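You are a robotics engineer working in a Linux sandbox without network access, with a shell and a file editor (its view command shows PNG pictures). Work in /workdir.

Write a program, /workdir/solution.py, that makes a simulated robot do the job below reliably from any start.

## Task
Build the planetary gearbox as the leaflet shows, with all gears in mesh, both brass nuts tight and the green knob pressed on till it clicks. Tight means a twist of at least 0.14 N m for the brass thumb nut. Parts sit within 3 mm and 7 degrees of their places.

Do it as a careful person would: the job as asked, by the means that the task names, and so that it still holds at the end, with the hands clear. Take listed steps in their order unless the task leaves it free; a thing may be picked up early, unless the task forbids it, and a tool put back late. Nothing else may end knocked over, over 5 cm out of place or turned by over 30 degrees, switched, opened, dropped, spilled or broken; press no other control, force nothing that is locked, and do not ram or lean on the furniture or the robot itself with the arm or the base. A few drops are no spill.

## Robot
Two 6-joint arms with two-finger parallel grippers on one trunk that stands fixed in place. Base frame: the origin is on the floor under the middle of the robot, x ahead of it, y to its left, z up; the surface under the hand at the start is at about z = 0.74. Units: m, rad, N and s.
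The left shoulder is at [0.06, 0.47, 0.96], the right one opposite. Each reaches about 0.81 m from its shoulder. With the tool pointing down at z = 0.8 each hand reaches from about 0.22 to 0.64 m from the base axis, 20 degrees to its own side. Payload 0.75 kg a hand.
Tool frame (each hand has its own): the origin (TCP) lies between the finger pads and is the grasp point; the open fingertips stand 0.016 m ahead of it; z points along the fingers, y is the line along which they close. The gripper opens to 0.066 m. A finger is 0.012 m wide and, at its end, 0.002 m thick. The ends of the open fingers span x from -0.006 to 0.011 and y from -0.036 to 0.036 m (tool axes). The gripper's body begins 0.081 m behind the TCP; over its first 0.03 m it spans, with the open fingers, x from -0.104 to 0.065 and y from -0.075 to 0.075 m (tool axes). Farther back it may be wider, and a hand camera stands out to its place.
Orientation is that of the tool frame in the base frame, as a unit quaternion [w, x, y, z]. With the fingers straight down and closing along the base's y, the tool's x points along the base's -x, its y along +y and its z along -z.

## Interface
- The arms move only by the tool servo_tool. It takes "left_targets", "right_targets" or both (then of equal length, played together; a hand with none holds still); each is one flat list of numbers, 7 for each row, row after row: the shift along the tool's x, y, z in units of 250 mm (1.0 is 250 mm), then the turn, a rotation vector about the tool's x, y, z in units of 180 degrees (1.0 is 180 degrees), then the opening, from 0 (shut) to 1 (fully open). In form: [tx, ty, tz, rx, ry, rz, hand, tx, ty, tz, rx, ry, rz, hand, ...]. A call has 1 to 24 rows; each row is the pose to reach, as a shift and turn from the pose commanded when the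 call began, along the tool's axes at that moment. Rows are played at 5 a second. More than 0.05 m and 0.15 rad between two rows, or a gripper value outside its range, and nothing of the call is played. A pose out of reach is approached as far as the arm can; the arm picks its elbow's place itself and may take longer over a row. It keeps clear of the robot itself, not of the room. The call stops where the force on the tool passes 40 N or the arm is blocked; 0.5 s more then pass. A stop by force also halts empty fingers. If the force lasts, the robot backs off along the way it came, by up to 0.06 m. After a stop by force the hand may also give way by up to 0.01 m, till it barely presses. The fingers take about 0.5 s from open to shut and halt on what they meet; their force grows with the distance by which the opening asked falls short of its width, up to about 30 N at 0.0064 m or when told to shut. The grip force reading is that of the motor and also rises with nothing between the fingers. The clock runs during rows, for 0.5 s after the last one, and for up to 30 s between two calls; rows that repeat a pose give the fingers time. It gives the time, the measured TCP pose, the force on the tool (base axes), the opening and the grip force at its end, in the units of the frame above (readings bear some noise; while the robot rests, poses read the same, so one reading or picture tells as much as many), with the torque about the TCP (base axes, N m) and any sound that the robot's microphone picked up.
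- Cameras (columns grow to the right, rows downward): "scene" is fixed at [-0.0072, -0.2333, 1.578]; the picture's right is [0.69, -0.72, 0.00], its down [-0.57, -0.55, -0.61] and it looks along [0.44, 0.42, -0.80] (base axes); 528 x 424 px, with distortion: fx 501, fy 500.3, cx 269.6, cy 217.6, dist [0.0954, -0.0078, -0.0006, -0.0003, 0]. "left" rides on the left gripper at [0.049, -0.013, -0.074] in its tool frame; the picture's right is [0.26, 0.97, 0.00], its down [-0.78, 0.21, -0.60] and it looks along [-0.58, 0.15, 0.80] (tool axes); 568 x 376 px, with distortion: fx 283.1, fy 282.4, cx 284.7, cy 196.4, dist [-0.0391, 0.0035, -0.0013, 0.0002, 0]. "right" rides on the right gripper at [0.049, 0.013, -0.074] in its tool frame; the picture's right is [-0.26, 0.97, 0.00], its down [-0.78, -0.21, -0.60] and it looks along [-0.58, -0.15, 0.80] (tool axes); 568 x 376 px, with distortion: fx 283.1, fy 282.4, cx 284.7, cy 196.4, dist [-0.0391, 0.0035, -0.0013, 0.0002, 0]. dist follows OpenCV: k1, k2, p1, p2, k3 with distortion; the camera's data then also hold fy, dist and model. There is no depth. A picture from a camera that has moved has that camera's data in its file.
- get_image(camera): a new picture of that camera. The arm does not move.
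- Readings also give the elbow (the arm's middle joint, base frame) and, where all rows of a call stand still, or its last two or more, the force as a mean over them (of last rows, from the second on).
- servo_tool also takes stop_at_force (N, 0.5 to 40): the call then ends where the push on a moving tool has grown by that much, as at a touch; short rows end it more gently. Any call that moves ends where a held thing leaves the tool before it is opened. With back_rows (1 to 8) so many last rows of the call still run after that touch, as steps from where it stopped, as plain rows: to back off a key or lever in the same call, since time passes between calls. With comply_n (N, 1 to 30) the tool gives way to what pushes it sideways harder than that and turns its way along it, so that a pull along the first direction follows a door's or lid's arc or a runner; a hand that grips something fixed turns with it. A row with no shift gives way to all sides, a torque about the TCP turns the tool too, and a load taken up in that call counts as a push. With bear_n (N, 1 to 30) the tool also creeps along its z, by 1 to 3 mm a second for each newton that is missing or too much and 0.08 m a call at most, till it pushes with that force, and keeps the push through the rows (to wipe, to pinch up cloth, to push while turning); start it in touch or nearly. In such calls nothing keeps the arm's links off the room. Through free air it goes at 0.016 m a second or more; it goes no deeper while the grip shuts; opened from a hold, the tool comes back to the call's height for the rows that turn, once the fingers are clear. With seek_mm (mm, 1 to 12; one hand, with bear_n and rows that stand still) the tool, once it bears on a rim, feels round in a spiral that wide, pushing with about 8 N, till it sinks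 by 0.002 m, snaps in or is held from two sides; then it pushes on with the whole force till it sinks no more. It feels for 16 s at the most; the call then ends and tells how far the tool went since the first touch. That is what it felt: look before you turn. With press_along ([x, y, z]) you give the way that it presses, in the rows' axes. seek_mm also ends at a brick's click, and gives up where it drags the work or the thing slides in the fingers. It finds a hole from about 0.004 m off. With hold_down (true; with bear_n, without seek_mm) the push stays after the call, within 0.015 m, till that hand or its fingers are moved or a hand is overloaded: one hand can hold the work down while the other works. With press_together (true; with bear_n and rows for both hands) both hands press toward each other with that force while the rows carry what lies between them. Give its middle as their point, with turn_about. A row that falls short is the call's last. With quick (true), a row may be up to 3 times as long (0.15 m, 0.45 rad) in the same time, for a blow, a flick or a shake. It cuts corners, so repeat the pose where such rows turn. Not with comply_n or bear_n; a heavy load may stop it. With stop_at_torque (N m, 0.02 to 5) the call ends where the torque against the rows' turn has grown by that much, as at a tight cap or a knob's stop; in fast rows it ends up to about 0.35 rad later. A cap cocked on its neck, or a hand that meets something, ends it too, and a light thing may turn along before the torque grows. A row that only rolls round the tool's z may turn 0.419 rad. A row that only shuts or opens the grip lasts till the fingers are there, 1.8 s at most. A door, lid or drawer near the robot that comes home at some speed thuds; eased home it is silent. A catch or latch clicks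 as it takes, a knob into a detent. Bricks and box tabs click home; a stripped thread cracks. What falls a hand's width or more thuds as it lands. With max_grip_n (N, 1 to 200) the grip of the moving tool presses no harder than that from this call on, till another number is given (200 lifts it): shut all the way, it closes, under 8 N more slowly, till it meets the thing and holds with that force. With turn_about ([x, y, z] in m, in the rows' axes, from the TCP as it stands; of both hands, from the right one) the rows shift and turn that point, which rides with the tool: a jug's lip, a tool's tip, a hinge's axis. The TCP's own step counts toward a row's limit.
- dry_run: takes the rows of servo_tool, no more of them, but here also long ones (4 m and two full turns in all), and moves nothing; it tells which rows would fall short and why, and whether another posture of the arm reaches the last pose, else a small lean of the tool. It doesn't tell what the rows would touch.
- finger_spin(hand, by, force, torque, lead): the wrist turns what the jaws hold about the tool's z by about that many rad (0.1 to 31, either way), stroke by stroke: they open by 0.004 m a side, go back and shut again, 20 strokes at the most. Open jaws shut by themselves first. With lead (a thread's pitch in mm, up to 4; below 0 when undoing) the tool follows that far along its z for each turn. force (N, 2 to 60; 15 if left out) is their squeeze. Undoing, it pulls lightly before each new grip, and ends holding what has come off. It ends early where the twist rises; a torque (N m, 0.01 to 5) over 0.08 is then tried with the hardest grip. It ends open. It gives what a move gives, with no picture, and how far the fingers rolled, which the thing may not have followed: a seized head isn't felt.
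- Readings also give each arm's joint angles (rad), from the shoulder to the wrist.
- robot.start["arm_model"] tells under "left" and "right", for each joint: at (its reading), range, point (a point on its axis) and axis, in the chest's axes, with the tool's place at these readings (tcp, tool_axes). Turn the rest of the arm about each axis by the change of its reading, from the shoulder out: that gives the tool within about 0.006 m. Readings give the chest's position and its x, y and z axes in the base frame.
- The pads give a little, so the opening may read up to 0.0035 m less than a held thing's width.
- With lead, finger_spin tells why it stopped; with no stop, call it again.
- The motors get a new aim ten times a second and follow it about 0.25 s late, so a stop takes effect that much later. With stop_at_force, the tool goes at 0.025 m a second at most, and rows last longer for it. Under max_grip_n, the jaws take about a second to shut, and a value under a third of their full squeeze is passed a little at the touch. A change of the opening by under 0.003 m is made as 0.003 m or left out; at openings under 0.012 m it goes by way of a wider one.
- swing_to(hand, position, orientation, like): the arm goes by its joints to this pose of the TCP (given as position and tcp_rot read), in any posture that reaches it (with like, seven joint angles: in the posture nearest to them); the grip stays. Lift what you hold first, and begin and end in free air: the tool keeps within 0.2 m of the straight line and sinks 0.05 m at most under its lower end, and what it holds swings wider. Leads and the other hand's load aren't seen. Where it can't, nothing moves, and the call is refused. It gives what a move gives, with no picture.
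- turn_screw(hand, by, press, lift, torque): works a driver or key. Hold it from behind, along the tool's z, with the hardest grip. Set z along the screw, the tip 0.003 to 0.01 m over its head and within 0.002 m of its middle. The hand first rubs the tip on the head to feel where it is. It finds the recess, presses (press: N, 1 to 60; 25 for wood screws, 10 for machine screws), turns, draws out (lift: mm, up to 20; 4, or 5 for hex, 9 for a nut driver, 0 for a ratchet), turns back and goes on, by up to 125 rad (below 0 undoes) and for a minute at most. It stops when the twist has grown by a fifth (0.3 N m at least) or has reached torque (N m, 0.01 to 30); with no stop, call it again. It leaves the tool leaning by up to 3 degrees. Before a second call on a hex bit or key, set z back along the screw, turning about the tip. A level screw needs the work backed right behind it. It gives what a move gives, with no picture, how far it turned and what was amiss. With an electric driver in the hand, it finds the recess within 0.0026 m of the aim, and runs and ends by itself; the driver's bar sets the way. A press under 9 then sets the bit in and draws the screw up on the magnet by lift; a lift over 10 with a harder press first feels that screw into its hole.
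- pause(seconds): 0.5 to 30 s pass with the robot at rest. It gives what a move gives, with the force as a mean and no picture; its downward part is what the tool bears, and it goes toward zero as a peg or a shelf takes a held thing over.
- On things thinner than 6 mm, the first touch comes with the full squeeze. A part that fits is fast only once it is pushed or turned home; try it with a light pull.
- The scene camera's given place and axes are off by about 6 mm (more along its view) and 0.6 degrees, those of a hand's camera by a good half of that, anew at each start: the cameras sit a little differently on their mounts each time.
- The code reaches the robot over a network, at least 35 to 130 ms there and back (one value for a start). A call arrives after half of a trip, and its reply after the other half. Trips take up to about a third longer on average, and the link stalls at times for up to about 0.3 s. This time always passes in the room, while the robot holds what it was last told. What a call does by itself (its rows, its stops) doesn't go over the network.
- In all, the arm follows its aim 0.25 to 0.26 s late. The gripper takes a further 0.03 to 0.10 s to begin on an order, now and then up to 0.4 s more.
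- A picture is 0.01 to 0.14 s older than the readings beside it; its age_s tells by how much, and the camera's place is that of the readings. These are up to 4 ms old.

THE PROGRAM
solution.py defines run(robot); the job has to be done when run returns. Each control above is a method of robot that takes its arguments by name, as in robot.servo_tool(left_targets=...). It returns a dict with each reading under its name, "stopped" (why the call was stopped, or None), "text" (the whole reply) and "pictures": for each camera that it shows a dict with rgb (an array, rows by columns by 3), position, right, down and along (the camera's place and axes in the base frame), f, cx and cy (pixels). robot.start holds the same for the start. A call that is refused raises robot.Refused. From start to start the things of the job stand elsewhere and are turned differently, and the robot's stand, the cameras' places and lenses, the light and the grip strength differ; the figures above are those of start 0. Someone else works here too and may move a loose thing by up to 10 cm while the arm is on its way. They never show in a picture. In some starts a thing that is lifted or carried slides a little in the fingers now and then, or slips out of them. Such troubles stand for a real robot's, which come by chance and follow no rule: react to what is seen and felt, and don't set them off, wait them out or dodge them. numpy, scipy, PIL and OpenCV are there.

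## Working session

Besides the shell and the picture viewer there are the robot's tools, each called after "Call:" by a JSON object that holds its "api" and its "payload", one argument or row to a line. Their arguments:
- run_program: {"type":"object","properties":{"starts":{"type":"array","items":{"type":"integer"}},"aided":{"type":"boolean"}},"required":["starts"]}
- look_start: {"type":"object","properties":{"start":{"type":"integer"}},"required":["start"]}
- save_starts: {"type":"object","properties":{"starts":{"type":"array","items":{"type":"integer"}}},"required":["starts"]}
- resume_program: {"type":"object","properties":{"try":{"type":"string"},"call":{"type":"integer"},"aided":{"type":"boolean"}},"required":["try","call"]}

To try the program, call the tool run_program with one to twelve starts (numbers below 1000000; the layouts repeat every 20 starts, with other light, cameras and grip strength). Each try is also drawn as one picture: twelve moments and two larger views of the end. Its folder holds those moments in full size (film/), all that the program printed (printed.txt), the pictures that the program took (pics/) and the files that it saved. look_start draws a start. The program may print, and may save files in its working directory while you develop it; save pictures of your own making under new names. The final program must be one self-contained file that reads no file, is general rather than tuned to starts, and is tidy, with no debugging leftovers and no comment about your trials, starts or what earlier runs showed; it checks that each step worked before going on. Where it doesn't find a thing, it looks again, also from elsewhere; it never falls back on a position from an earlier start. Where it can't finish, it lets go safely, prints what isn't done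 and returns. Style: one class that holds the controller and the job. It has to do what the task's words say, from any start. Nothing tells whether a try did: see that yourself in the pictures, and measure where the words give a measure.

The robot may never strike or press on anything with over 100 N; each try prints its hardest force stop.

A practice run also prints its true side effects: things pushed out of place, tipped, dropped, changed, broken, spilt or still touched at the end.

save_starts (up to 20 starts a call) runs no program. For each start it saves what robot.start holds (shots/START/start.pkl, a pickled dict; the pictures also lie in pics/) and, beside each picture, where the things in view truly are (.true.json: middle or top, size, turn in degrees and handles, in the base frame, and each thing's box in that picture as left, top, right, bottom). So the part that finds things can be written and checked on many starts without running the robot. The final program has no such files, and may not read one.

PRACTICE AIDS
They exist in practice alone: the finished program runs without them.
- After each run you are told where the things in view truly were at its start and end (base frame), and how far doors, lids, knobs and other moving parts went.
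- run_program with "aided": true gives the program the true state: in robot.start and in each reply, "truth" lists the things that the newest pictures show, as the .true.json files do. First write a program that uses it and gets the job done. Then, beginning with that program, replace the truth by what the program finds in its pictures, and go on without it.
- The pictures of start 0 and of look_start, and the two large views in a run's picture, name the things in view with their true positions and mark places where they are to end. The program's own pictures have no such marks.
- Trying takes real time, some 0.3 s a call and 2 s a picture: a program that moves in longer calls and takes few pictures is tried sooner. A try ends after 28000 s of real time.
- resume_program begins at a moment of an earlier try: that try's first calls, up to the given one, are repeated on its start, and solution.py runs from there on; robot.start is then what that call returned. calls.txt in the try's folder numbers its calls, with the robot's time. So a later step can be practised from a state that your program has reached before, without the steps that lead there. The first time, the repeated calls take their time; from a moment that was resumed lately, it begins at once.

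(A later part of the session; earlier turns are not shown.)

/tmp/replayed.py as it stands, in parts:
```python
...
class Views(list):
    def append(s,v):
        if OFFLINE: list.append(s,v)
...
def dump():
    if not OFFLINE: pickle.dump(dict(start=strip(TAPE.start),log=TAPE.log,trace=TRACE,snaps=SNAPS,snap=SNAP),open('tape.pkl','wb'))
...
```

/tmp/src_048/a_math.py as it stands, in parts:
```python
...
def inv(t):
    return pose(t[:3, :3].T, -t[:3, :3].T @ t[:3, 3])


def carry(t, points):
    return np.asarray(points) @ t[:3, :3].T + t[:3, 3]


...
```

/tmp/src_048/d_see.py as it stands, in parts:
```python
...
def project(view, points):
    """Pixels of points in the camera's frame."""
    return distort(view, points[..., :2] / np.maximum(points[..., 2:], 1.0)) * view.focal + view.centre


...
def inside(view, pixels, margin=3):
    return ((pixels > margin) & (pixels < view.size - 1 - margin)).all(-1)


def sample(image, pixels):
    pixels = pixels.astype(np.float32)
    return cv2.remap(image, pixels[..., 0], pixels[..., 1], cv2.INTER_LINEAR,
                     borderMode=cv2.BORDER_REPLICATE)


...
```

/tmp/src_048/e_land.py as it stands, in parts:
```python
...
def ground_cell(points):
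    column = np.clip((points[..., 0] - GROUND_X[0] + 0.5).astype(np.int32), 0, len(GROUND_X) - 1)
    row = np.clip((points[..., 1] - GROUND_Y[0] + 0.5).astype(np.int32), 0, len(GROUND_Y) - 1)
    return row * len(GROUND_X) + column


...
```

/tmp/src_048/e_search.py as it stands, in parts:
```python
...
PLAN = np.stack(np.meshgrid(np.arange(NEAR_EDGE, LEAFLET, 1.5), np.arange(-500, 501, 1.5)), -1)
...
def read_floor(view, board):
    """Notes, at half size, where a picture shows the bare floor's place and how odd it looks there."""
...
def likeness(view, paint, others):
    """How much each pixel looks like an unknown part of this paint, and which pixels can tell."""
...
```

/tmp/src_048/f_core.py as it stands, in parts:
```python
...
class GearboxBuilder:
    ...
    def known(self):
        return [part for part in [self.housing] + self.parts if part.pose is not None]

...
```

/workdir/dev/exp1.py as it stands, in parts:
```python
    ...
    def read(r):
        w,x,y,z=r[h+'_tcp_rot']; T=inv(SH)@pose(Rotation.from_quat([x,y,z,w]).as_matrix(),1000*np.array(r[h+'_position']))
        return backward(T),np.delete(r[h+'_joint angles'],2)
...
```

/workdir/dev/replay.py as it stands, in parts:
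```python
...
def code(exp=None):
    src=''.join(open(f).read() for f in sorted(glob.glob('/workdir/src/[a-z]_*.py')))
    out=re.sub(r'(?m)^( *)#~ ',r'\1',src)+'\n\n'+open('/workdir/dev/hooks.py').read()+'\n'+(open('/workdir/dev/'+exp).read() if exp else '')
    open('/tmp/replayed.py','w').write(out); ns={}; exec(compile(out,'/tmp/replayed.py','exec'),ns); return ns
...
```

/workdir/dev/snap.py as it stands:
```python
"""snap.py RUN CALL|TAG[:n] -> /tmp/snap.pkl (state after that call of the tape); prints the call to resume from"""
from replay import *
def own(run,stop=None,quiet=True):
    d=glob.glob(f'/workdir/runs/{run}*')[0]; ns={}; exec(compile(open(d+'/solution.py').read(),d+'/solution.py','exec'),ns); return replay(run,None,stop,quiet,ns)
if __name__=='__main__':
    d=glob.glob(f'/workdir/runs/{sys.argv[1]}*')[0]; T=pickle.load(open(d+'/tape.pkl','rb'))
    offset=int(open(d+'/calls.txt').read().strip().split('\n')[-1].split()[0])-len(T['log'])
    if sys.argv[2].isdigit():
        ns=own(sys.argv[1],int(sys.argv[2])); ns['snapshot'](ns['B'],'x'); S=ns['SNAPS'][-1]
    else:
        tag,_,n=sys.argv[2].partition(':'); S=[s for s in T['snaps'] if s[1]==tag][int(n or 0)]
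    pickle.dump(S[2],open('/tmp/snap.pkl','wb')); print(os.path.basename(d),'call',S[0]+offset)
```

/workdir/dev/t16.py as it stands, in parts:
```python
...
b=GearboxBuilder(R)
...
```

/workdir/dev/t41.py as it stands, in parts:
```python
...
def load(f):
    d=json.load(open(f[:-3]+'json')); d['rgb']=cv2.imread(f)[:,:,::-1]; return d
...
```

```bash
cd /workdir; cat dev/replay.py; for f in runs/0{39,41,42,45,47,48}*/said.txt; do n=$(grep -c "nowhere" $f); l=$(grep "found axle" $f | grep -c "/90"); echo "$f nowhere=$n"; grep "found axle" $f | cut -c1-100; done 2>/dev/null | head -150
```

```text
"""offline replay of a taped run with the current sources:  ns=replay(run, experiment file)"""
import sys,glob,re,pickle,os,json
sys.path.insert(0,'/workdir/dev')
import numpy as np,cv2
from plot import grid,plot
class End(BaseException): pass
class Player:
    class Refused(Exception): pass
    def __init__(s,run,stop=None):
        s.dir=glob.glob(f'/workdir/runs/{run}*')[0]; s.T=pickle.load(open(s.dir+'/tape.pkl','rb')); s.n=0; s.stop=stop; s.worst=0
        s.files=sorted(glob.glob(s.dir+'/pics/*.png'),key=lambda f:int(os.path.basename(f).split('_')[0])); s.start=s.T['start']
        first=min(int(os.path.basename(f).split('_')[0]) for f in s.files)
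        for c,p in s.start['pictures'].items(): f=s.dir+f'/pics/000_{c}.png'; p['rgb']=cv2.imread(f)[:,:,::-1] if os.path.exists(f) else np.zeros((376,568,3),np.uint8)
        s.pics=s.files[len(s.files)-sum(l[0]=='get_image' for l in s.T['log']):]; s.k=0
    def __getattr__(s,name):
        def call(**k):
            if s.n>=len(s.T['log']) or s.n==s.stop: raise End('end of tape')
            n,k0,r=s.T['log'][s.n]
            if n!=name or (name=='get_image' and k!=k0): raise End(f'diverged at {s.n}: {name} for {n}')
            s.n+=1
            if isinstance(r,str): raise s.Refused(r)
            if name=='get_image':
                r=dict(r,pictures={k['camera']:dict(r['pictures'][k['camera']],rgb=cv2.imread(s.pics[s.k])[:,:,::-1])}); s.k+=1
            return r
        return call
def code(exp=None):
    src=''.join(open(f).read() for f in sorted(glob.glob('/workdir/src/[a-z]_*.py')))
    out=re.sub(r'(?m)^( *)#~ ',r'\1',src)+'\n\n'+open('/workdir/dev/hooks.py').read()+'\n'+(open('/workdir/dev/'+exp).read() if exp else '')
    open('/tmp/replayed.py','w').write(out); ns={}; exec(compile(out,'/tmp/replayed.py','exec'),ns); return ns
def replay(run,exp,stop=None,quiet=True,ns=None):
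    ns=ns or code(exp); P=Player(run,stop); ns['OFFLINE']=True; ns['SNAP']=P.T.get('snap')
    for k in ('VIEWS','TRACE','SAID','SNAPS'): ns[k].clear()
    if quiet: ns['print']=lambda *a:None
    try: ns['run'](P)
    except End as e: print(e)
    ns['P']=P; return ns
runs/039_start101/said.txt nowhere=0
[53] found axle 0.61 err [0.1 0.1 0. ] true [-50. 120.  12.] tilt 0/0
[53] found axle 0.58 err [0.1 0.3 0. ] true [-154.   21.   -7.] tilt 90/90
[53] found axle 0.51 err [-0.1  0.8  0. ] true [-148.   71.   -7.] tilt 90/90
runs/039_start114/said.txt nowhere=0
[57] found axle 0.59 err [-0.5 -0.   0. ] true [ -7. 307.  12.] tilt 0/0
[57] found axle 0.36 err [ 0.4 -0.9  0. ] true [-144.  308.    0.] tilt 0/0
[57] found axle 0.27 err [-0.3  0.   0. ] true [-119.  333.    0.] tilt 0/0
runs/039_start116/said.txt nowhere=0
[53] found axle 0.60 err [49.3 88.8  0. ] true [-68. 156.  12.] tilt 0/0
[53] found axle 0.56 err [0.2 0.4 0. ] true [-68. 156.  12.] tilt 0/0
[53] found axle 0.51 err [-0.8  0.4  0. ] true [-174. -100.   -7.] tilt 90/90
runs/039_start117/said.txt nowhere=0
[55] found axle 0.59 err [ 0.2 -0.3 -0. ] true [-33. 110.  12.] tilt 0/0
[55] found axle 0.56 err [ 0.2 -0.2 -0. ] true [-23. 147.  12.] tilt 0/0
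[55] found axle 0.51 err [-0.3 -0.6 -0. ] true [-144.  -53.    0.] tilt 0/0
runs/039_start118/said.txt nowhere=0
[53] found axle 0.62 err [-0. -0.  0.] true [-58. 190.  12.] tilt 0/0
[53] found axle 0.53 err [-0.2  0.   0. ] true [-144.   96.    0.] tilt 0/0
[53] found axle 0.44 err [-0.6 -0.6  0. ] true [-141.  206.    0.] tilt 0/0
runs/039_start120/said.txt nowhere=0
[52] found axle 0.61 err [-0.1  0.1  0. ] true [-15. 203.  12.] tilt 0/0
[52] found axle 0.61 err [-0.3  0.2  0. ] true [  9. 308.  12.] tilt 0/0
[52] found axle 0.59 err [-0.1  0.1  0. ] true [-126.  221.   12.] tilt 0/0
runs/039_start125/said.txt nowhere=0
[53] found axle 0.59 err [-0.  -0.1  0. ] true [ -1. 242.  12.] tilt 0/0
[53] found axle 0.58 err [ 0. -0.  0.] true [-50. 174.  12.] tilt 0/0
[53] found axle 0.46 err [ 0.3 -0.3  0. ] true [-135.   69.    0.] tilt 0/0
runs/039_start128/said.txt nowhere=0
[53] found axle 0.57 err [-0.2  0.3  0. ] true [ 41. 312.  12.] tilt 0/0
[53] found axle 0.54 err [ 0.4 -1.   0. ] true [-117.  327.    0.] tilt 0/0
[53] found axle 0.45 err [ 0.3 -0.8  0. ] true [-117.  300.   12.] tilt 0/0
runs/041_start127/said.txt nowhere=0
[53] found axle 0.59 err [ 0.   0.2 -0. ] true [-119.  209.   12.] tilt 0/0
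[53] found axle 0.58 err [-0.1  0.1 -0. ] true [-46. 103.  12.] tilt 0/0
[53] found axle 0.39 err [-0.2 -0.2  0. ] true [-146.    1.   -7.] tilt 90/89
runs/041_start130/said.txt nowhere=0
[53] found axle 0.59 err [-0.  -0.2  0. ] true [-126. -134.   12.] tilt 0/0
[53] found axle 0.58 err [ 0.1  0.4 -0. ] true [-172.  -17.   -7.] tilt 90/90
[53] found axle 0.53 err [-0.1 -0.4 -0. ] true [-142.  -75.    0.] tilt 0/0
runs/041_start139/said.txt nowhere=0
[50] found axle 0.56 err [ 0. -0.  0.] true [-50. 104.  12.] tilt 0/0
[50] found axle 0.54 err [-0.1 -0.1  0. ] true [ 15. 230.  12.] tilt 0/0
[50] found axle 0.54 err [ 0.2 -0.  -0. ] true [-74. 184.  12.] tilt 0/0
runs/041_start142/said.txt nowhere=0
[58] found axle 0.65 err [-0.1 -0.1  0. ] true [ 11. 148.  12.] tilt 0/0
[58] found axle 0.64 err [-0.1 -0.2 -0. ] true [-35. 147.  12.] tilt 0/0
[58] found axle 0.56 err [-0.5  0.3  0. ] true [-152.  146.   -7.] tilt 90/90
runs/041_start146/said.txt nowhere=0
[53] found axle 0.60 err [ 0.1 -0.2  0. ] true [-17. 106.  12.] tilt 0/0
[53] found axle 0.49 err [0.3 0.3 0. ] true [-175.  255.   -7.] tilt 90/90
[53] found axle 0.49 err [ 0.  -0.7  0. ] true [-141.  -36.    0.] tilt 0/0
runs/041_start149/said.txt nowhere=0
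[53] found axle 0.57 err [-0.4  0.1  0. ] true [ 21. 289.  12.] tilt 0/0
[53] found axle 0.56 err [-0.1 -0.5  0. ] true [-153.  192.   -7.] tilt 90/91
[53] found axle 0.45 err [-1.1  0.7  0. ] true [-140.  301.    0.] tilt 0/0
runs/041_start153/said.txt nowhere=0
[50] found axle 0.59 err [-0.  -0.1  0. ] true [  4. -99.  12.] tilt 0/0
[50] found axle 0.54 err [ 0.1 -0.1  0. ] true [  1. 104.  12.] tilt 0/0
[50] found axle 0.47 err [ 0.2 -0.   0. ] true [-139.   27.    0.] tilt 0/0
runs/041_start155/said.txt nowhere=0
[53] found axle 0.60 err [-0.3  0.   0. ] true [22. 96. 12.] tilt 0/0
[53] found axle 0.55 err [0.1 0.1 0. ] true [-148. -122.   -7.] tilt 90/90
[53] found axle 0.20 err [12.2  0.8  6.7] true [-146.  133.   -7.] tilt 91/90
runs/042_start127/said.txt nowhere=0
[53] found axle 0.60 err [-0.1 -0.2  0. ] true [-46. 103.  12.] tilt 0/0
[53] found axle 0.58 err [0.1 0.1 0. ] true [-119.  209.   12.] tilt 0/0
[53] found axle 0.40 err [-0.3 -0.4  0. ] true [-146.    1.   -7.] tilt 90/89
runs/042_start151/said.txt nowhere=0
[53] found axle 0.68 err [-0.2  0.   0. ] true [-60.  99.  12.] tilt 0/0
[53] found axle 0.66 err [-0.2  0.1  0. ] true [-72. 131.  12.] tilt 0/0
[53] found axle 0.45 err [-0.  -0.1  0. ] true [-35. 327.   0.] tilt 0/0
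runs/042_start152/said.txt nowhere=0
[53] found axle 0.63 err [ 0.1 -0.1  0. ] true [-56. 178.  12.] tilt 0/0
[53] found axle 0.54 err [-0.2 -0.3  0. ] true [-44. 217.  12.] tilt 0/0
[53] found axle 0.53 err [-0.8 -0.2  0. ] true [-140.   47.    0.] tilt 0/0
runs/042_start154/said.txt nowhere=0
[59] found axle 0.57 err [-0.   0.1  0. ] true [ -7. 307.  12.] tilt 0/0
[59] found axle 0.51 err [ 0.4 -0.2  0. ] true [-119.  333.    0.] tilt 0/0
[59] found axle 0.50 err [ 0.2 -0.1  0. ] true [-144.  308.    0.] tilt 0/0
runs/042_start162/said.txt nowhere=0
[58] found axle 0.64 err [-0.2 -0.   0. ] true [ 11. 148.  12.] tilt 0/0
[58] found axle 0.61 err [-0.2 -0.3 -0. ] true [-35. 147.  12.] tilt 0/0
[58] found axle 0.54 err [-0.4  0.4  0. ] true [-152.  146.   -7.] tilt 90/90
runs/042_start163/said.txt nowhere=0
[53] found axle 0.59 err [ 0.1 -0.   0. ] true [-43. 178.  12.] tilt 0/0
[53] found axle 0.56 err [-0.1 -0.3  0. ] true [-61. 106.  12.] tilt 0/0
[53] found axle 0.50 err [-0.2 -0.3  0. ] true [-56. 338.   0.] tilt 0/0
runs/042_start164/said.txt nowhere=0
[53] found axle 0.59 err [-0.   0.1  0. ] true [ 25. 105.  12.] tilt 0/0
[53] found axle 0.53 err [-0.3  0.3 -0. ] true [-12. 326.   0.] tilt 0/0
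[53] found axle 0.46 err [-0.2 -0.5  0. ] true [-140.   44.    0.] tilt 0/0
runs/042_start169/said.txt nowhere=0
[53] found axle 0.52 err [-0.1  0.3  0. ] true [ 21. 289.  12.] tilt 0/0
[53] found axle 0.49 err [-0.1 -0.4  0. ] true [-153.  192.   -7.] tilt 90/91
[53] found axle 0.41 err [0.4 0.6 0. ] true [-140.  301.    0.] tilt 0/0
runs/045*/said.txt nowhere=
runs/047_start15/said.txt nowhere=0
[53] found axle 0.61 err [0.1 0.  0. ] true [22. 96. 12.] tilt 0/0
[53] found axle 0.37 err [3.7 0.4 3.6] true [-146.  133.   -7.] tilt 95/90
[53] found axle 0.17 err [ 99.6 231.6 -11.9] true [22. 96. 12.] tilt 0/0
runs/047_start201/said.txt nowhere=0
[53] found axle 0.60 err [-0.4  0.2  0. ] true [-50. 120.  12.] tilt 0/0
[53] found axle 0.51 err [0.1 0.3 0. ] true [-154.   21.   -7.] tilt 90/90
[53] found axle 0.41 err [-0.1  0.6  0. ] true [-148.   71.   -7.] tilt 90/90
runs/047_start207/said.txt nowhere=0
[53] found axle 0.60 err [-0.3 -0.1  0. ] true [-46. 103.  12.] tilt 0/0
[53] found axle 0.55 err [-0.2  0.3  0. ] true [-119.  209.   12.] tilt 0/0
[53] found axle 0.40 err [-0.1 -0.3  0. ] true [-146.    1.   -7.] tilt 90/89
runs/047_start305/said.txt nowhere=0
[53] found axle 0.61 err [-0.  -0.1  0. ] true [-50. 174.  12.] tilt 0/0
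[53] found axle 0.60 err [-0.1 -0.  -0. ] true [ -1. 242.  12.] tilt 0/0
[53] found axle 0.47 err [ 0.2 -0.4  0. ] true [-135.   69.    0.] tilt 0/0
runs/047_start317/said.txt nowhere=0
[72] found axle 0.64 err [-0.1 -0.2 -0. ] true [-33. 110.  12.] tilt 0/0
[72] found axle 0.64 err [-0.1  0.2  0. ] true [-23. 147.  12.] tilt 0/0
[72] found axle 0.50 err [-0.6 -0.   0. ] true [-144.  -53.    0.] tilt 0/0
runs/047_start318/said.txt nowhere=0
[53] found axle 0.55 err [-0.3 -0.2  0. ] true [-58. 190.  12.] tilt 0/0
[53] found axle 0.41 err [-0.1 -0.5  0. ] true [-141.  206.    0.] tilt 0/0
[53] found axle 0.41 err [-0.5 -0.2  0. ] true [-144.   96.    0.] tilt 0/0
runs/048_start15/said.txt nowhere=2
[53] found axle 0.61 err [0.  0.1 0. ] true [22. 96. 12.] tilt 0/0
[53] found axle 0.36 err [4.  0.6 4.8] true [-146.  133.   -7.] tilt 94/90
[53] found axle 0.18 err [101.7 228.3 -12. ] true [22. 96. 12.] tilt 0/0
runs/048_start201/said.txt nowhere=0
[53] found axle 0.53 err [-0.4 -0.3 -0. ] true [-50. 120.  12.] tilt 0/0
[53] found axle 0.51 err [0.2 0.3 0. ] true [-154.   21.   -7.] tilt 90/90
[53] found axle 0.42 err [-0.   0.6  0. ] true [-148.   71.   -7.] tilt 90/90
runs/048_start207/said.txt nowhere=0
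[53] found axle 0.61 err [-0.1 -0.3 -0. ] true [-46. 103.  12.] tilt 0/0
[53] found axle 0.55 err [ 0.1  0.2 -0. ] true [-119.  209.   12.] tilt 0/0
[53] found axle 0.41 err [-0.  -0.4  0. ] true [-146.    1.   -7.] tilt 90/89
runs/048_start302/said.txt nowhere=0
[58] found axle 0.56 err [-0.1 -0.3 -0. ] true [-35. 147.  12.] tilt 0/0
[58] found axle 0.55 err [-0.6  0.1  0. ] true [ 11. 148.  12.] tilt 0/0
[58] found axle 0.46 err [-0.2  0.7  0. ] true [-152.  146.   -7.] tilt 90/90
runs/048_start306/said.txt nowhere=0
[53] found axle 0.62 err [ 0.  -0.1  0. ] true [-17. 106.  12.] tilt 0/0
[53] found axle 0.52 err [0.4 0.4 0. ] true [-175.  255.   -7.] tilt 90/90
[53] found axle 0.50 err [ 0.1 -1.3  0. ] true [-141.  -36.    0.] tilt 0/0
runs/048_start309/said.txt nowhere=0
[53] found axle 0.58 err [-0.  -0.6  0. ] true [-153.  192.   -7.] tilt 90/91
[53] found axle 0.53 err [-0.1  0.3  0. ] true [ 21. 289.  12.] tilt 0/0
[53] found axle 0.50 err [ 0.2 -0.3  0. ] true [-140.  301.    0.] tilt 0/0
runs/048_start310/said.txt nowhere=0
[53] found axle 0.65 err [-0.1 -0.3  0. ] true [-126. -134.   12.] tilt 0/0
[53] found axle 0.58 err [ 0.1  0.2 -0. ] true [-172.  -17.   -7.] tilt 90/90
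[53] found axle 0.46 err [ 0.1 -0.1  0. ] true [-142.  -75.    0.] tilt 0/0
runs/048_start316/said.txt nowhere=0
```

```bash
cd /workdir; cat > dev/t45.py <<'E'
from snap import *
ns=own('048_start15',53); B=ns['B']; np_=np
V=B.overview
tiles=[]
for at in ([-148,-122,-7],[-146,133,-7]):
    for v in V:
        uv=ns['pixels_of'](v,np.array(at,float))
        if ns['inside'](v,uv,10):
            u,w=uv.astype(int); im=np.pad(v.image,((40,40),(40,40),(0,0)))[w:w+80,u:u+80]
            tiles.append(cv2.resize(im.astype(np.uint8),(240,240),interpolation=cv2.INTER_CUBIC))
    while len(tiles)%6: tiles.append(np.zeros((240,240,3),np.uint8))
rows=[np.hstack(tiles[i:i+6]) for i in range(0,len(tiles),6)]
cv2.imwrite('v/a.png',np.vstack(rows)[:,:,::-1])
others=[o for o in B.known() if o.kind!='axle']
for v in V:
    if v.bare is None: ns['read_floor'](v,B.board)
C=ns['clues']('axle',V,others,B.ground)
for i,c in enumerate(C[:40]): print(i,np.round(c,2))
E
PYTHONPATH=dev:$PYTHONPATH python dev/t45.py
```

```text
end of tape
0 [ 0.75 22.   95.5   0.  ]
1 [  0.61 109.   371.5    1.  ]
2 [  0.6 113.5 272.5   0. ]
3 [  0.59 113.5  284.5    0.  ]
4 [  0.59 116.5  218.5    0.  ]
5 [  0.58 100.   370.     0.  ]
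6 [  0.56 110.5  160.     0.  ]
7 [  0.54 113.5  236.5    0.  ]
8 [  0.52 124.    95.5    0.  ]
9 [  0.5 121.  191.5   0. ]
10 [  0.5 124.  331.    0. ]
11 [  0.47 125.5  218.5    1.  ]
12 [  0.45 128.5  134.5    0.  ]
13 [  0.45 122.5  155.5    1.  ]
14 [  0.45 128.5  121.     0.  ]
15 [  0.42 137.5  142.     1.  ]
16 [  0.41 119.5   32.5    0.  ]
17 [  0.4 139.  220.    1. ]
18 [  0.4 136.  329.5   1. ]
19 [  0.4 121.   61.    0. ]
20 [  0.4 118.    2.5   0. ]
21 [  0.39 139.   182.5    1.  ]
22 [  0.39 119.5  313.     0.  ]
23 [   0.39 -134.    133.      1.  ]
24 [  0.39 118.   -15.5    0.  ]
25 [  0.38 139.   200.5    1.  ]
26 [  0.37 139.   295.     1.  ]
27 [  0.37 118.   -36.5    0.  ]
28 [  0.36  76.   128.5    0.  ]
29 [  0.34  83.5  124.     1.  ]
30 [  0.33 139.    17.5    1.  ]
31 [  0.33 139.    37.     1.  ]
32 [   0.31  118.   -156.5     0.  ]
33 [  0.31 140.5   79.     1.  ]
34 [  0.31 139.   272.5    1.  ]
35 [  0.3 -80.  325.    1. ]
36 [  0.3 145.  104.5   1. ]
37 [  0.3 143.5 124.    1. ]
38 [  0.29 133.    16.     0.  ]
39 [  0.29 140.5  -21.5    1.  ]
```

View /workdir/v/a.png

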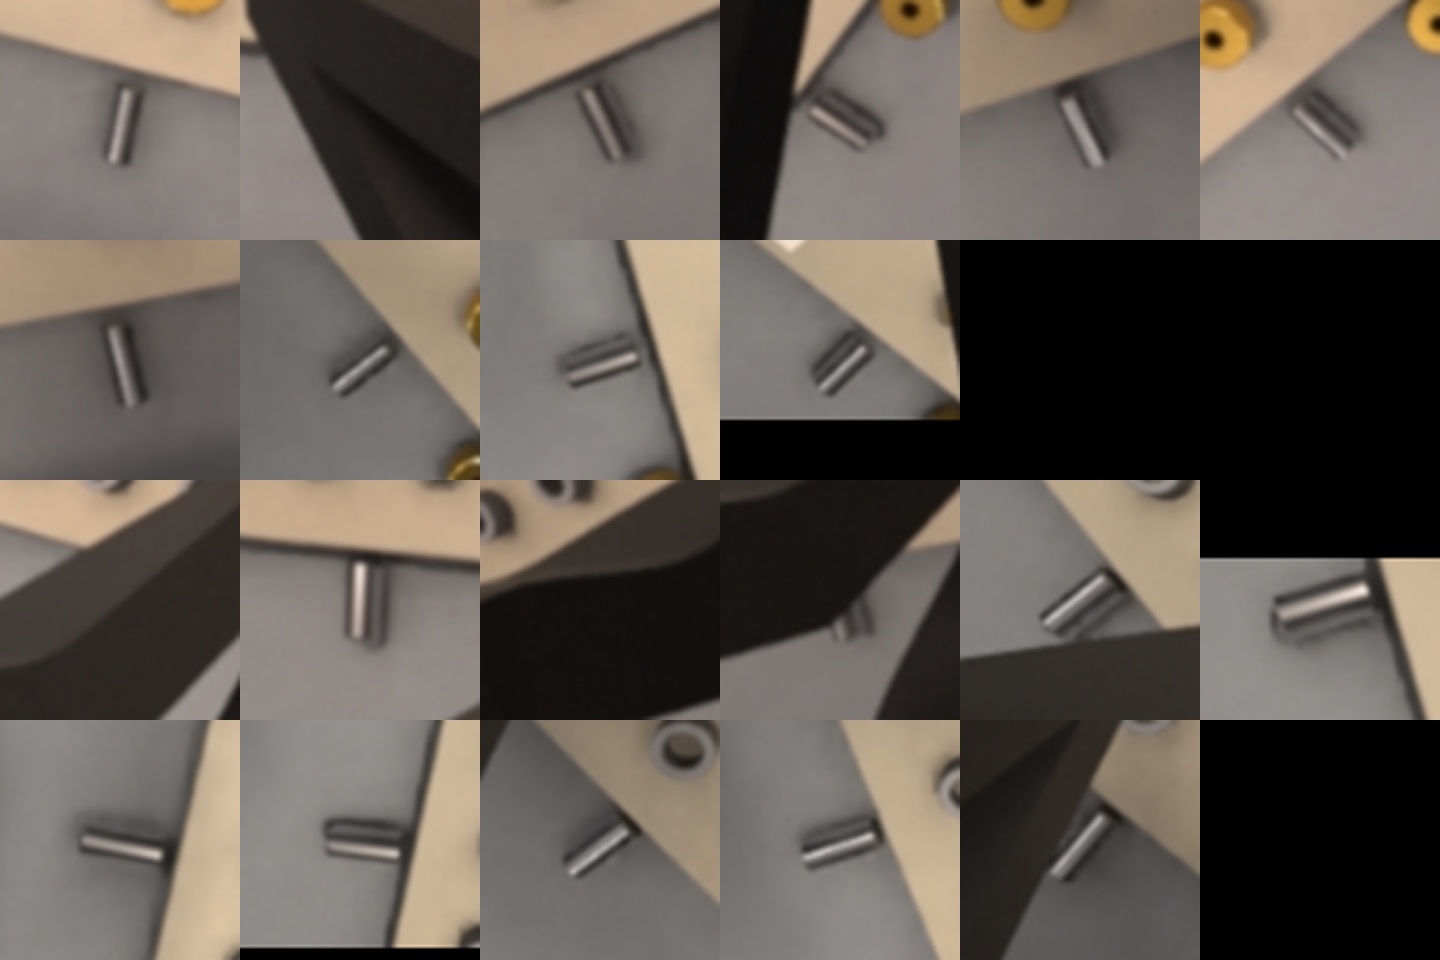

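```bash
cd /workdir; cat dev/mksurv.py; ls -la dev/surv | head -40; cat src/c_kit.py; df -h /tmp /workdir | tail -2
```

```text
# cache the overview of runs: mksurv.py RUN...
from replay import *
for run in sys.argv[1:]:
    ns=code('e_all.py'); G=ns['GearboxBuilder']
    def stop(self,*a,**k): raise End('survey')
    G.candidates=stop
    ns=replay(run,'e_all.py',ns=ns); b=ns['B']; ns['snapshot'](b,'x')
    T=[]
    for l in [ns['P'].T['start']]+[l[2] for l in ns['P'].T['log'][:52]]:
        for t in l.get('truth') or []:
            if not any(u['name']==t['name'] and np.linalg.norm(np.subtract(u['centre'],t['centre']))<.004 for u in T): T.append(t)
    o=[t for t in T if 'board' in t['name']][0]['centre']
    T=[dict(t,at=1000*(np.array(t['centre'])-[*o[:2],.752])) for t in T]
    V=[{k:(x.astype(np.float16) if k=='image' else x) for k,x in vars(v).items() if k not in('arm','sets','scores')} for v in b.overview]
    pickle.dump(dict(views=V,truth=T,snap=ns['SNAPS'][-1][2]),open(f'dev/surv/{run}.pkl','wb')); print(run,len(V),len(T))
total 363868
drwxr-xr-x 2 agent agent     4096 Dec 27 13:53 .
drwxr-xr-x 3 agent agent     4096 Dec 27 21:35 ..
-rw-r--r-- 1 agent agent 20695899 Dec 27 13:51 010_start100.pkl
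-rw-r--r-- 1 agent agent 20696110 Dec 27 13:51 010_start101.pkl
-rw-r--r-- 1 agent agent     1885 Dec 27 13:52 010_start101.poses
-rw-r--r-- 1 agent agent 20696116 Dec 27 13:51 010_start102.pkl
-rw-r--r-- 1 agent agent     1885 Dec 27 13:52 010_start102.poses
-rw-r--r-- 1 agent agent 20696116 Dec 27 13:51 010_start103.pkl
-rw-r--r-- 1 agent agent 20695899 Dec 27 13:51 010_start104.pkl
-rw-r--r-- 1 agent agent 20696116 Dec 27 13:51 010_start105.pkl
-rw-r--r-- 1 agent agent 20695899 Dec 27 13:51 010_start106.pkl
-rw-r--r-- 1 agent agent     1885 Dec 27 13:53 010_start106.poses
-rw-r--r-- 1 agent agent 20695899 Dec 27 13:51 010_start107.pkl
-rw-r--r-- 1 agent agent     1885 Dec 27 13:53 010_start107.poses
-rw-r--r-- 1 agent agent 20696116 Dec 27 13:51 010_start108.pkl
-rw-r--r-- 1 agent agent 20696110 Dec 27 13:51 010_start109.pkl
-rw-r--r-- 1 agent agent     1885 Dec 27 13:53 010_start109.poses
-rw-r--r-- 1 agent agent 20696948 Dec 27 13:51 035_start101.pkl
-rw-r--r-- 1 agent agent     1885 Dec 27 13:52 035_start101.poses
-rw-r--r-- 1 agent agent 20696948 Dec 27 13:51 035_start102.pkl
-rw-r--r-- 1 agent agent     1885 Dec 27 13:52 035_start102.poses
-rw-r--r-- 1 agent agent 20696948 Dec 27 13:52 035_start103.pkl
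-rw-r--r-- 1 agent agent 20696731 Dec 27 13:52 035_start104.pkl
-rw-r--r-- 1 agent agent 20696750 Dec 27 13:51 035_start106.pkl
-rw-r--r-- 1 agent agent     1885 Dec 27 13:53 035_start106.poses
-rw-r--r-- 1 agent agent 20696731 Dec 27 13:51 035_start107.pkl
-rw-r--r-- 1 agent agent     1885 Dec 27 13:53 035_start107.poses
-rw-r--r-- 1 agent agent 20696948 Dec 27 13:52 035_start109.pkl
-rw-r--r-- 1 agent agent     1885 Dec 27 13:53 035_start109.poses
-rw-r--r-- 1 agent agent 20696731 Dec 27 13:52 035_start110.pkl
-rw-r--r-- 1 agent agent     1885 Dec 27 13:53 035_start110.poses
# ---------------------------------------------------------------- the kit

TABLE = -12.0
PAINTS = {"table": (112, 113, 118), "finger": (32, 30, 29), "wood": (175, 160, 140),
          "label": (230, 220, 209), "black": (60, 58, 58), "grey": (135, 132, 131),
          "white": (208, 197, 186), "orange": (195, 103, 58), "teal": (52, 135, 130),
          "yellow": (178, 146, 40), "green": (72, 143, 70), "plate": (150, 144, 146),
          "brass": (170, 133, 58), "steel": (125, 120, 118)}
COLOURS = np.array(list(PAINTS.values()), float)
MIRRORS = np.array([name in ("brass", "steel") for name in PAINTS])
SIDES = (-1, 1)
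THIRDS = (0, 120 * DEG, 240 * DEG)
STUD, ORBIT = 62.0, 30.0


def ears(z0, z1, paint):
    return [(outline, z0, z1, paint, 0) for s in SIDES
            for outline in (disc(9.5, 0, s * STUD), box(-9, 9, *sorted((s * 50, s * STUD))))]


def board_layers():
    layers = [(box(-129.8, 129.8, -319.7, 319.7), TABLE, 0, "wood", 0),
              (box(-125, -111, -65, 65), -1, 0, "label", 0)]
    layers += [(box(*sorted((a * x0, a * 62.7)), *sorted((b * y0, b * 81.5))), 0, 5, "orange", 0)
               for a in SIDES for b in SIDES for x0, y0 in ((56, 59.1), (40.1, 75))]
    for x, y, radius, height in ((-100, 105, 9, 8), (-100, 145, 9, 8), (-100, 185, 9, 8),
                                 (-70, 255, 15, 9), (-35, -285, 12, 9)):
        layers += [(disc(radius, x, y), 0, height, "grey", 0), (disc(5.55, x, y), 0, height, None, 0)]
    return layers


def housing_layers():
    layers = [(box(-55.8, 55.8, -74.7, 74.7), 0, 6, "plate", 0)] + ears(6, 24, "black")
    for outer, inner, height in ((54, 47.25, 24), (38.9, 34.65, 14), (17.9, 13.4, 11)):
        layers += [(disc(outer), 6, height, "black", 0), (disc(inner), 6, height, None, 0),
                   (disc(inner), 0, 6, "plate", 0)]
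    return layers + [(disc(2.8, 0, s * STUD), 24, 54, "steel", 1) for s in SIDES]


def part_layers():
    gear = cogs(12, [(12.1, 2.1), (15, 1.2), (17.2, 0.6)])
    gaps = spun(cogs(36, [(43.3, 3.1), (45, 2.8), (48, 0.8)]), 5 * DEG)
    arms = [(spun(outline, a), 7, 17, "teal", 0)
            for a in THIRDS for outline in (box(0, 26, -8, 8), disc(9, ORBIT))]
    spokes = [(spun(box(-6, 6, -48, 48), a), 3, 9, "white", 0) for a in (0, 90 * DEG)]
    return {
        "bearing": [(disc(13), 0, 8, "steel", 0.4), (disc(12.2), 0, 8, "plate", 0),
                    (disc(11.1), 0, 8, "black", 0), (disc(7.15), 0, 8, "plate", 0),
                    (disc(5.4), 0, 8, None, 0)],
        "carrier": [(disc(5), 0, 7, "teal", 0.7), (disc(12), 7, 17, "teal", 0)] + arms
        + [(spun(disc(5.2, ORBIT), a), 9, 17, None, 0.7) for a in THIRDS]
        + [(disc(4.85), 9.5, 17, None, 0.7)],
        "axle": [(disc(5), 0, 24, "steel", 1)],
        "planet": [(gear, 0, 14, "orange", 0.4), (disc(5.2), 0, 14, None, 0.6)],
        "ring": [(disc(54.1), 0, 14, "grey", 0)] + ears(0, 14, "grey") + [(gaps, 0, 14, None, 0.3)]
        + [(disc(3.1, 0, s * STUD), 0, 14, None, 0.7) for s in SIDES],
        "sun": [(disc(4.5), 0, 7, "yellow", 0.7), (gear, 7, 21, "yellow", 0.4),
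                (disc(6), 21, 35.5, "yellow", 0.3), (disc(4), 35.5, 46, "yellow", 0.7)],
        "cover": [(disc(54), 0, 9, "white", 0), (disc(47), 0, 9, None, 0)] + ears(0, 9, "white") + spokes
        + [(disc(13.1), 2, 13, "white", 0.3), (disc(6.25), 2, 13, None, 0.7)]
        + [(disc(3.1, 0, s * STUD), 0, 9, None, 0.7) for s in SIDES],
        "nut": [(disc(6.9), 0, 4, "brass", 0.3), (disc(10.25), 4, 13, "brass", 0.7),
                (disc(3.1), 0, 13, None, 0.5)],
        "knob": [(disc(15.6), 0, 14, "green", 1.1), (disc(4), 0, 11, None, 0.5)],
        # A lying axle mirrors the table, and shows only as the image of the lamps in it.
        "streak": [(box(0, 1, -4, 4), 0, 24, "black", 0), (disc(1.4, 2.4), 1, 23, "label", 0)],
    }


/dev/vda        252G   14G   68G  17% /
/dev/vda        252G   14G   68G  17% /
```

```bash
cd /workdir; rm -rf dev/surv/*; cat > dev/mk2.py <<'E'
from snap import *
for run in sys.argv[1:]:
    d=glob.glob(f'/workdir/runs/{run}*')[0]; T=pickle.load(open(d+'/tape.pkl','rb'))
    S=[s for s in T['snaps'] if s[1]=='found']
    stop=int(re.search(r'\[(\d+)\] found axle',open(d+'/said.txt').read()).group(1))
    ns=own(run,stop); b=ns['B']; ns['snapshot'](b,'x')
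    TT=[]
    for l in [T['start']]+[l[2] for l in T['log'][:stop]]:
        if isinstance(l,str): continue
        for t in l.get('truth') or []:
            if not any(u['name']==t['name'] and np.linalg.norm(np.subtract(u['centre'],t['centre']))<.004 for u in TT): TT.append(t)
    o=[t for t in TT if 'board' in t['name']][0]['centre']
    TT=[dict(t,at=1000*(np.array(t['centre'])-[*o[:2],.752])) for t in TT]
    V=[{k:(x.astype(np.float16) if k=='image' else x) for k,x in vars(v).items() if k in('image','gain','fingers','size','dist','focal','centre','pose','opening')} for v in b.overview]
    pickle.dump(dict(views=V,truth=TT,snap=ns['SNAPS'][-1][2]),open(f'dev/surv/{run}.pkl','wb')); print(run,len(V),len(TT),flush=True)
E
export PYTHONPATH=dev:$PYTHONPATH; time ( python dev/mk2.py 039_start101 039_start114 039_start116 041_start127 041_start130 041_start142 041_start146 041_start149 041_start155 042_start127 042_start154 042_start151 > /tmp/a.log 2>&1 & python dev/mk2.py 042_start162 042_start169 047_start15 047_start201 047_start207 047_start318 048_start15 048_start201 048_start302 048_start306 048_start309 048_start310 048_start316 039_start128 >/tmp/b.log 2>&1; wait ); grep -v "end of tape" /tmp/a.log /tmp/b.log; sed -n 1,80p src/f_core.py
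```

```text
/tmp/a.log:039_start101 16 17
/tmp/a.log:039_start114 16 17
/tmp/a.log:039_start116 16 18
/tmp/a.log:041_start127 16 17
/tmp/a.log:041_start130 16 18
/tmp/a.log:041_start142 16 18
/tmp/a.log:041_start146 16 18
/tmp/a.log:041_start149 16 18
/tmp/a.log:041_start155 16 18
/tmp/a.log:042_start127 16 17
/tmp/a.log:042_start154 16 17
/tmp/a.log:042_start151 16 18
/tmp/b.log:042_start162 16 17
/tmp/b.log:042_start169 16 17
/tmp/b.log:047_start15 16 18
/tmp/b.log:047_start201 16 18
/tmp/b.log:047_start207 16 18
/tmp/b.log:047_start318 16 17
/tmp/b.log:048_start15 16 18
/tmp/b.log:048_start201 16 18
/tmp/b.log:048_start302 16 18
/tmp/b.log:048_start306 16 17
/tmp/b.log:048_start309 16 17
/tmp/b.log:048_start310 16 17
/tmp/b.log:048_start316 16 18
/tmp/b.log:039_start128 16 18
# ---------------------------------------------------------------- the controller and the job

KIT = ("bearing", "carrier", "axle", "axle", "axle", "planet", "planet", "planet",
       "ring", "sun", "cover", "nut", "nut", "knob")
ARM_DOUBT = np.r_[10, 10, 6, 0.015, 0.008, 0.008, 0.04, 0.04, 0.04, [0.6] * 3, [0.006] * 3, np.zeros(6)]
PLAY_DOUBT = np.array([0.45, 0.45, 0.45, 0.002, 0.002, 0.002])
BENCH = shift(500, 50, 752)  # the middle of the area in which the board is sought, in the base frame


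class GearboxBuilder:
    """Finds the parts of the kit and puts them together, checking each step by sight.

    One Kalman filter holds the errors of both arms (the shoulder's place, the joints' zeros,
    the hand's seat, the play of the moment) and of each part's pose, in the hand or on the table.
    """

    def __init__(self, robot):
        self.robot = robot
        self.board = Record(kind="board", shape=make_shape(board_layers(), 0.5, 1.5), pose=np.eye(4))
        self.ground = bare_ground(self.board.shape)
        self.shapes = {kind: make_shape(layers) for kind, layers in
                       dict(part_layers(), housing=housing_layers()).items()}
        for shape in self.shapes.values():
            shape.cloud = surface_points(shape)
            shape.sparse = thinned(shape.cloud, 3)
        self.shapes["streak"].cloud = self.shapes["axle"].cloud
        self.grips = {kind: make_grips(kind, self.shapes[kind]) for kind in SITES}
        self.arms = [Record(name=name, side=side, origin=np.array([60, side * 470, 960]), slot=21 * k,
                            zeros=np.zeros(6), seat=np.eye(4), play=np.zeros(6),
                            q=None, aim=None, bias=np.zeros((2, 6)), order=WIDE, drag=4.3, held=None, parked=False)
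                     for k, (name, side) in enumerate((("left", 1), ("right", -1)))]
        self.set_frame(BENCH)
        self.housing, *self.parts = (
            Record(kind=kind, shape=self.shapes[kind], slot=42 + 6 * k, pose=None, arm=None, grip=None,
                   parent=None, done=False, pushed=False, idling=False, left=THREAD, last=None, score=0.0,
                   missed=0, searches=0)
            for k, kind in enumerate(("housing",) + KIT))
        self.spread = np.diag(np.r_[ARM_DOUBT, ARM_DOUBT, np.zeros(6 * len(KIT) + 6)] ** 2)
        self.put(self.housing, np.eye(4), (1, 1, 0.05, 0.001, 0.001, 0.015))
        self.clicked = False
        self.overview = []  # the latest pictures of the whole table
        self.blanks, self.misgrips = [], []  # (kind, place) where a close look or the fingers found nothing
        self.intent, self.setbacks = None, []  # the hand pose being aimed at, and those that ended in a mishap
        self.note(robot.start)

    # ------------------------------------------------------------ what is known

    def set_frame(self, frame):
        """Takes the work frame to have this pose in the base frame."""
        for arm in self.arms:
            arm.shoulder = inv(frame) @ shift(*arm.origin)

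    def listen(self, reply):
        self.clicked |= any(word in str(reply.get("heard")) for word in ("snap", "click"))
        #~ if reply.get("heard"): say("HEARD", reply["heard"])
        return reply

    def note(self, reply):
        """Takes in the readings of a reply."""
        self.listen(reply)
        for arm in self.arms:
            tool = shift(*-arm.origin) @ tool_pose(reply, arm.name)
            moved = np.full(6, 1e3) if arm.q is None else gap(forward(arm.q), tool)
            kept = 0.93 * np.exp(-np.linalg.norm(moved[:3]) / 120 - np.linalg.norm(moved[3:]) / 0.5)
            play = slice(arm.slot + 15, arm.slot + 21)
            self.spread[play] *= kept
            self.spread[:, play] *= kept
            self.spread[play, play] += np.diag(PLAY_DOUBT ** 2) * (1 - kept * kept)
            arm.q, arm.play = backward(tool), kept * arm.play
            arm.opening, arm.posture = 1000 * reply[arm.name + "_width"], reply[arm.name + "_joint angles"]
            #~ arm.twist = reply[arm.name + "_wrist_torque"][2]
            arm.force = (reply.get(arm.name + "_mean force") or reply[arm.name + "_contact_force"])[2]
            if arm.held:
                arm.held.pose = self.hand(arm) @ arm.held.grip
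        return reply

    def hand(self, arm, q=None):
        """The true pose of a hand at its present joint readings, or at these."""
        return arm.shoulder @ forward((arm.q if q is None else q) + arm.zeros) @ TIP @ arm.seat @ step(arm.play)

real	7m54.628s
user	13m28.966s
sys	0m8.347s
```

```bash
cd /workdir; cat > dev/t46.py <<'E'
from replay import *
import time
ns=code(); globals().update({k:v for k,v in ns.items() if not k.startswith('__')})
class R:
    pass
G=ns['GearboxBuilder']; G.note=lambda s,r:None; r=R(); r.start=None; b=G(r)
def load(f):
    D=pickle.load(open(f,'rb'))
    V=[Record(**dict(v,image=v['image'].astype(np.float32),bare=None)) for v in D['views']]
    ns['restore'](b,D['snap']); return V,D['truth']
if __name__=='__main__':
  out={}
  for f in sorted(glob.glob('dev/surv/*.pkl')):
    V,T=load(f); t0=time.time()
    for v in V: read_floor(v,b.board)
    others=[o for o in b.known() if o.kind!='axle']
    floor=np.minimum(b.ground.take(ground_cell(PLAN)),0); M={}
    for paint in ('gleam','odd'):
        likes=[np.dstack([like*valid,valid]).astype(np.float32) for like,valid in (likeness(v,paint,others) for v in V)]
        for h in (24,7,14):
            points,total=np.dstack([PLAN,floor+h]),0
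            for view,like in zip(V,likes):
                local=carry(inv(view.pose),points).astype(np.float32); uv=project(view,local)
                weight=inside(view,uv)*(local[...,2]>15)*np.minimum(250/np.linalg.norm(local,axis=2),1.3)**4
                total=total+sample(like,uv/2)*weight[...,None]
            M[paint,h]=total.astype(np.float16)
    out[os.path.basename(f)[:-4]]=dict(M=M,T=[t for t in T if 'axle' in t['name']]); print(f,time.time()-t0,flush=True)
  pickle.dump(out,open('/tmp/maps.pkl','wb'))
E
export PYTHONPATH=dev:$PYTHONPATH; time python dev/t46.py | tail -3
```

```text
dev/surv/048_start309.pkl 3.9352898597717285
dev/surv/048_start310.pkl 3.6964166164398193
dev/surv/048_start316.pkl 3.819789409637451
real	1m41.658s
user	2m14.329s
sys	0m4.419s
```

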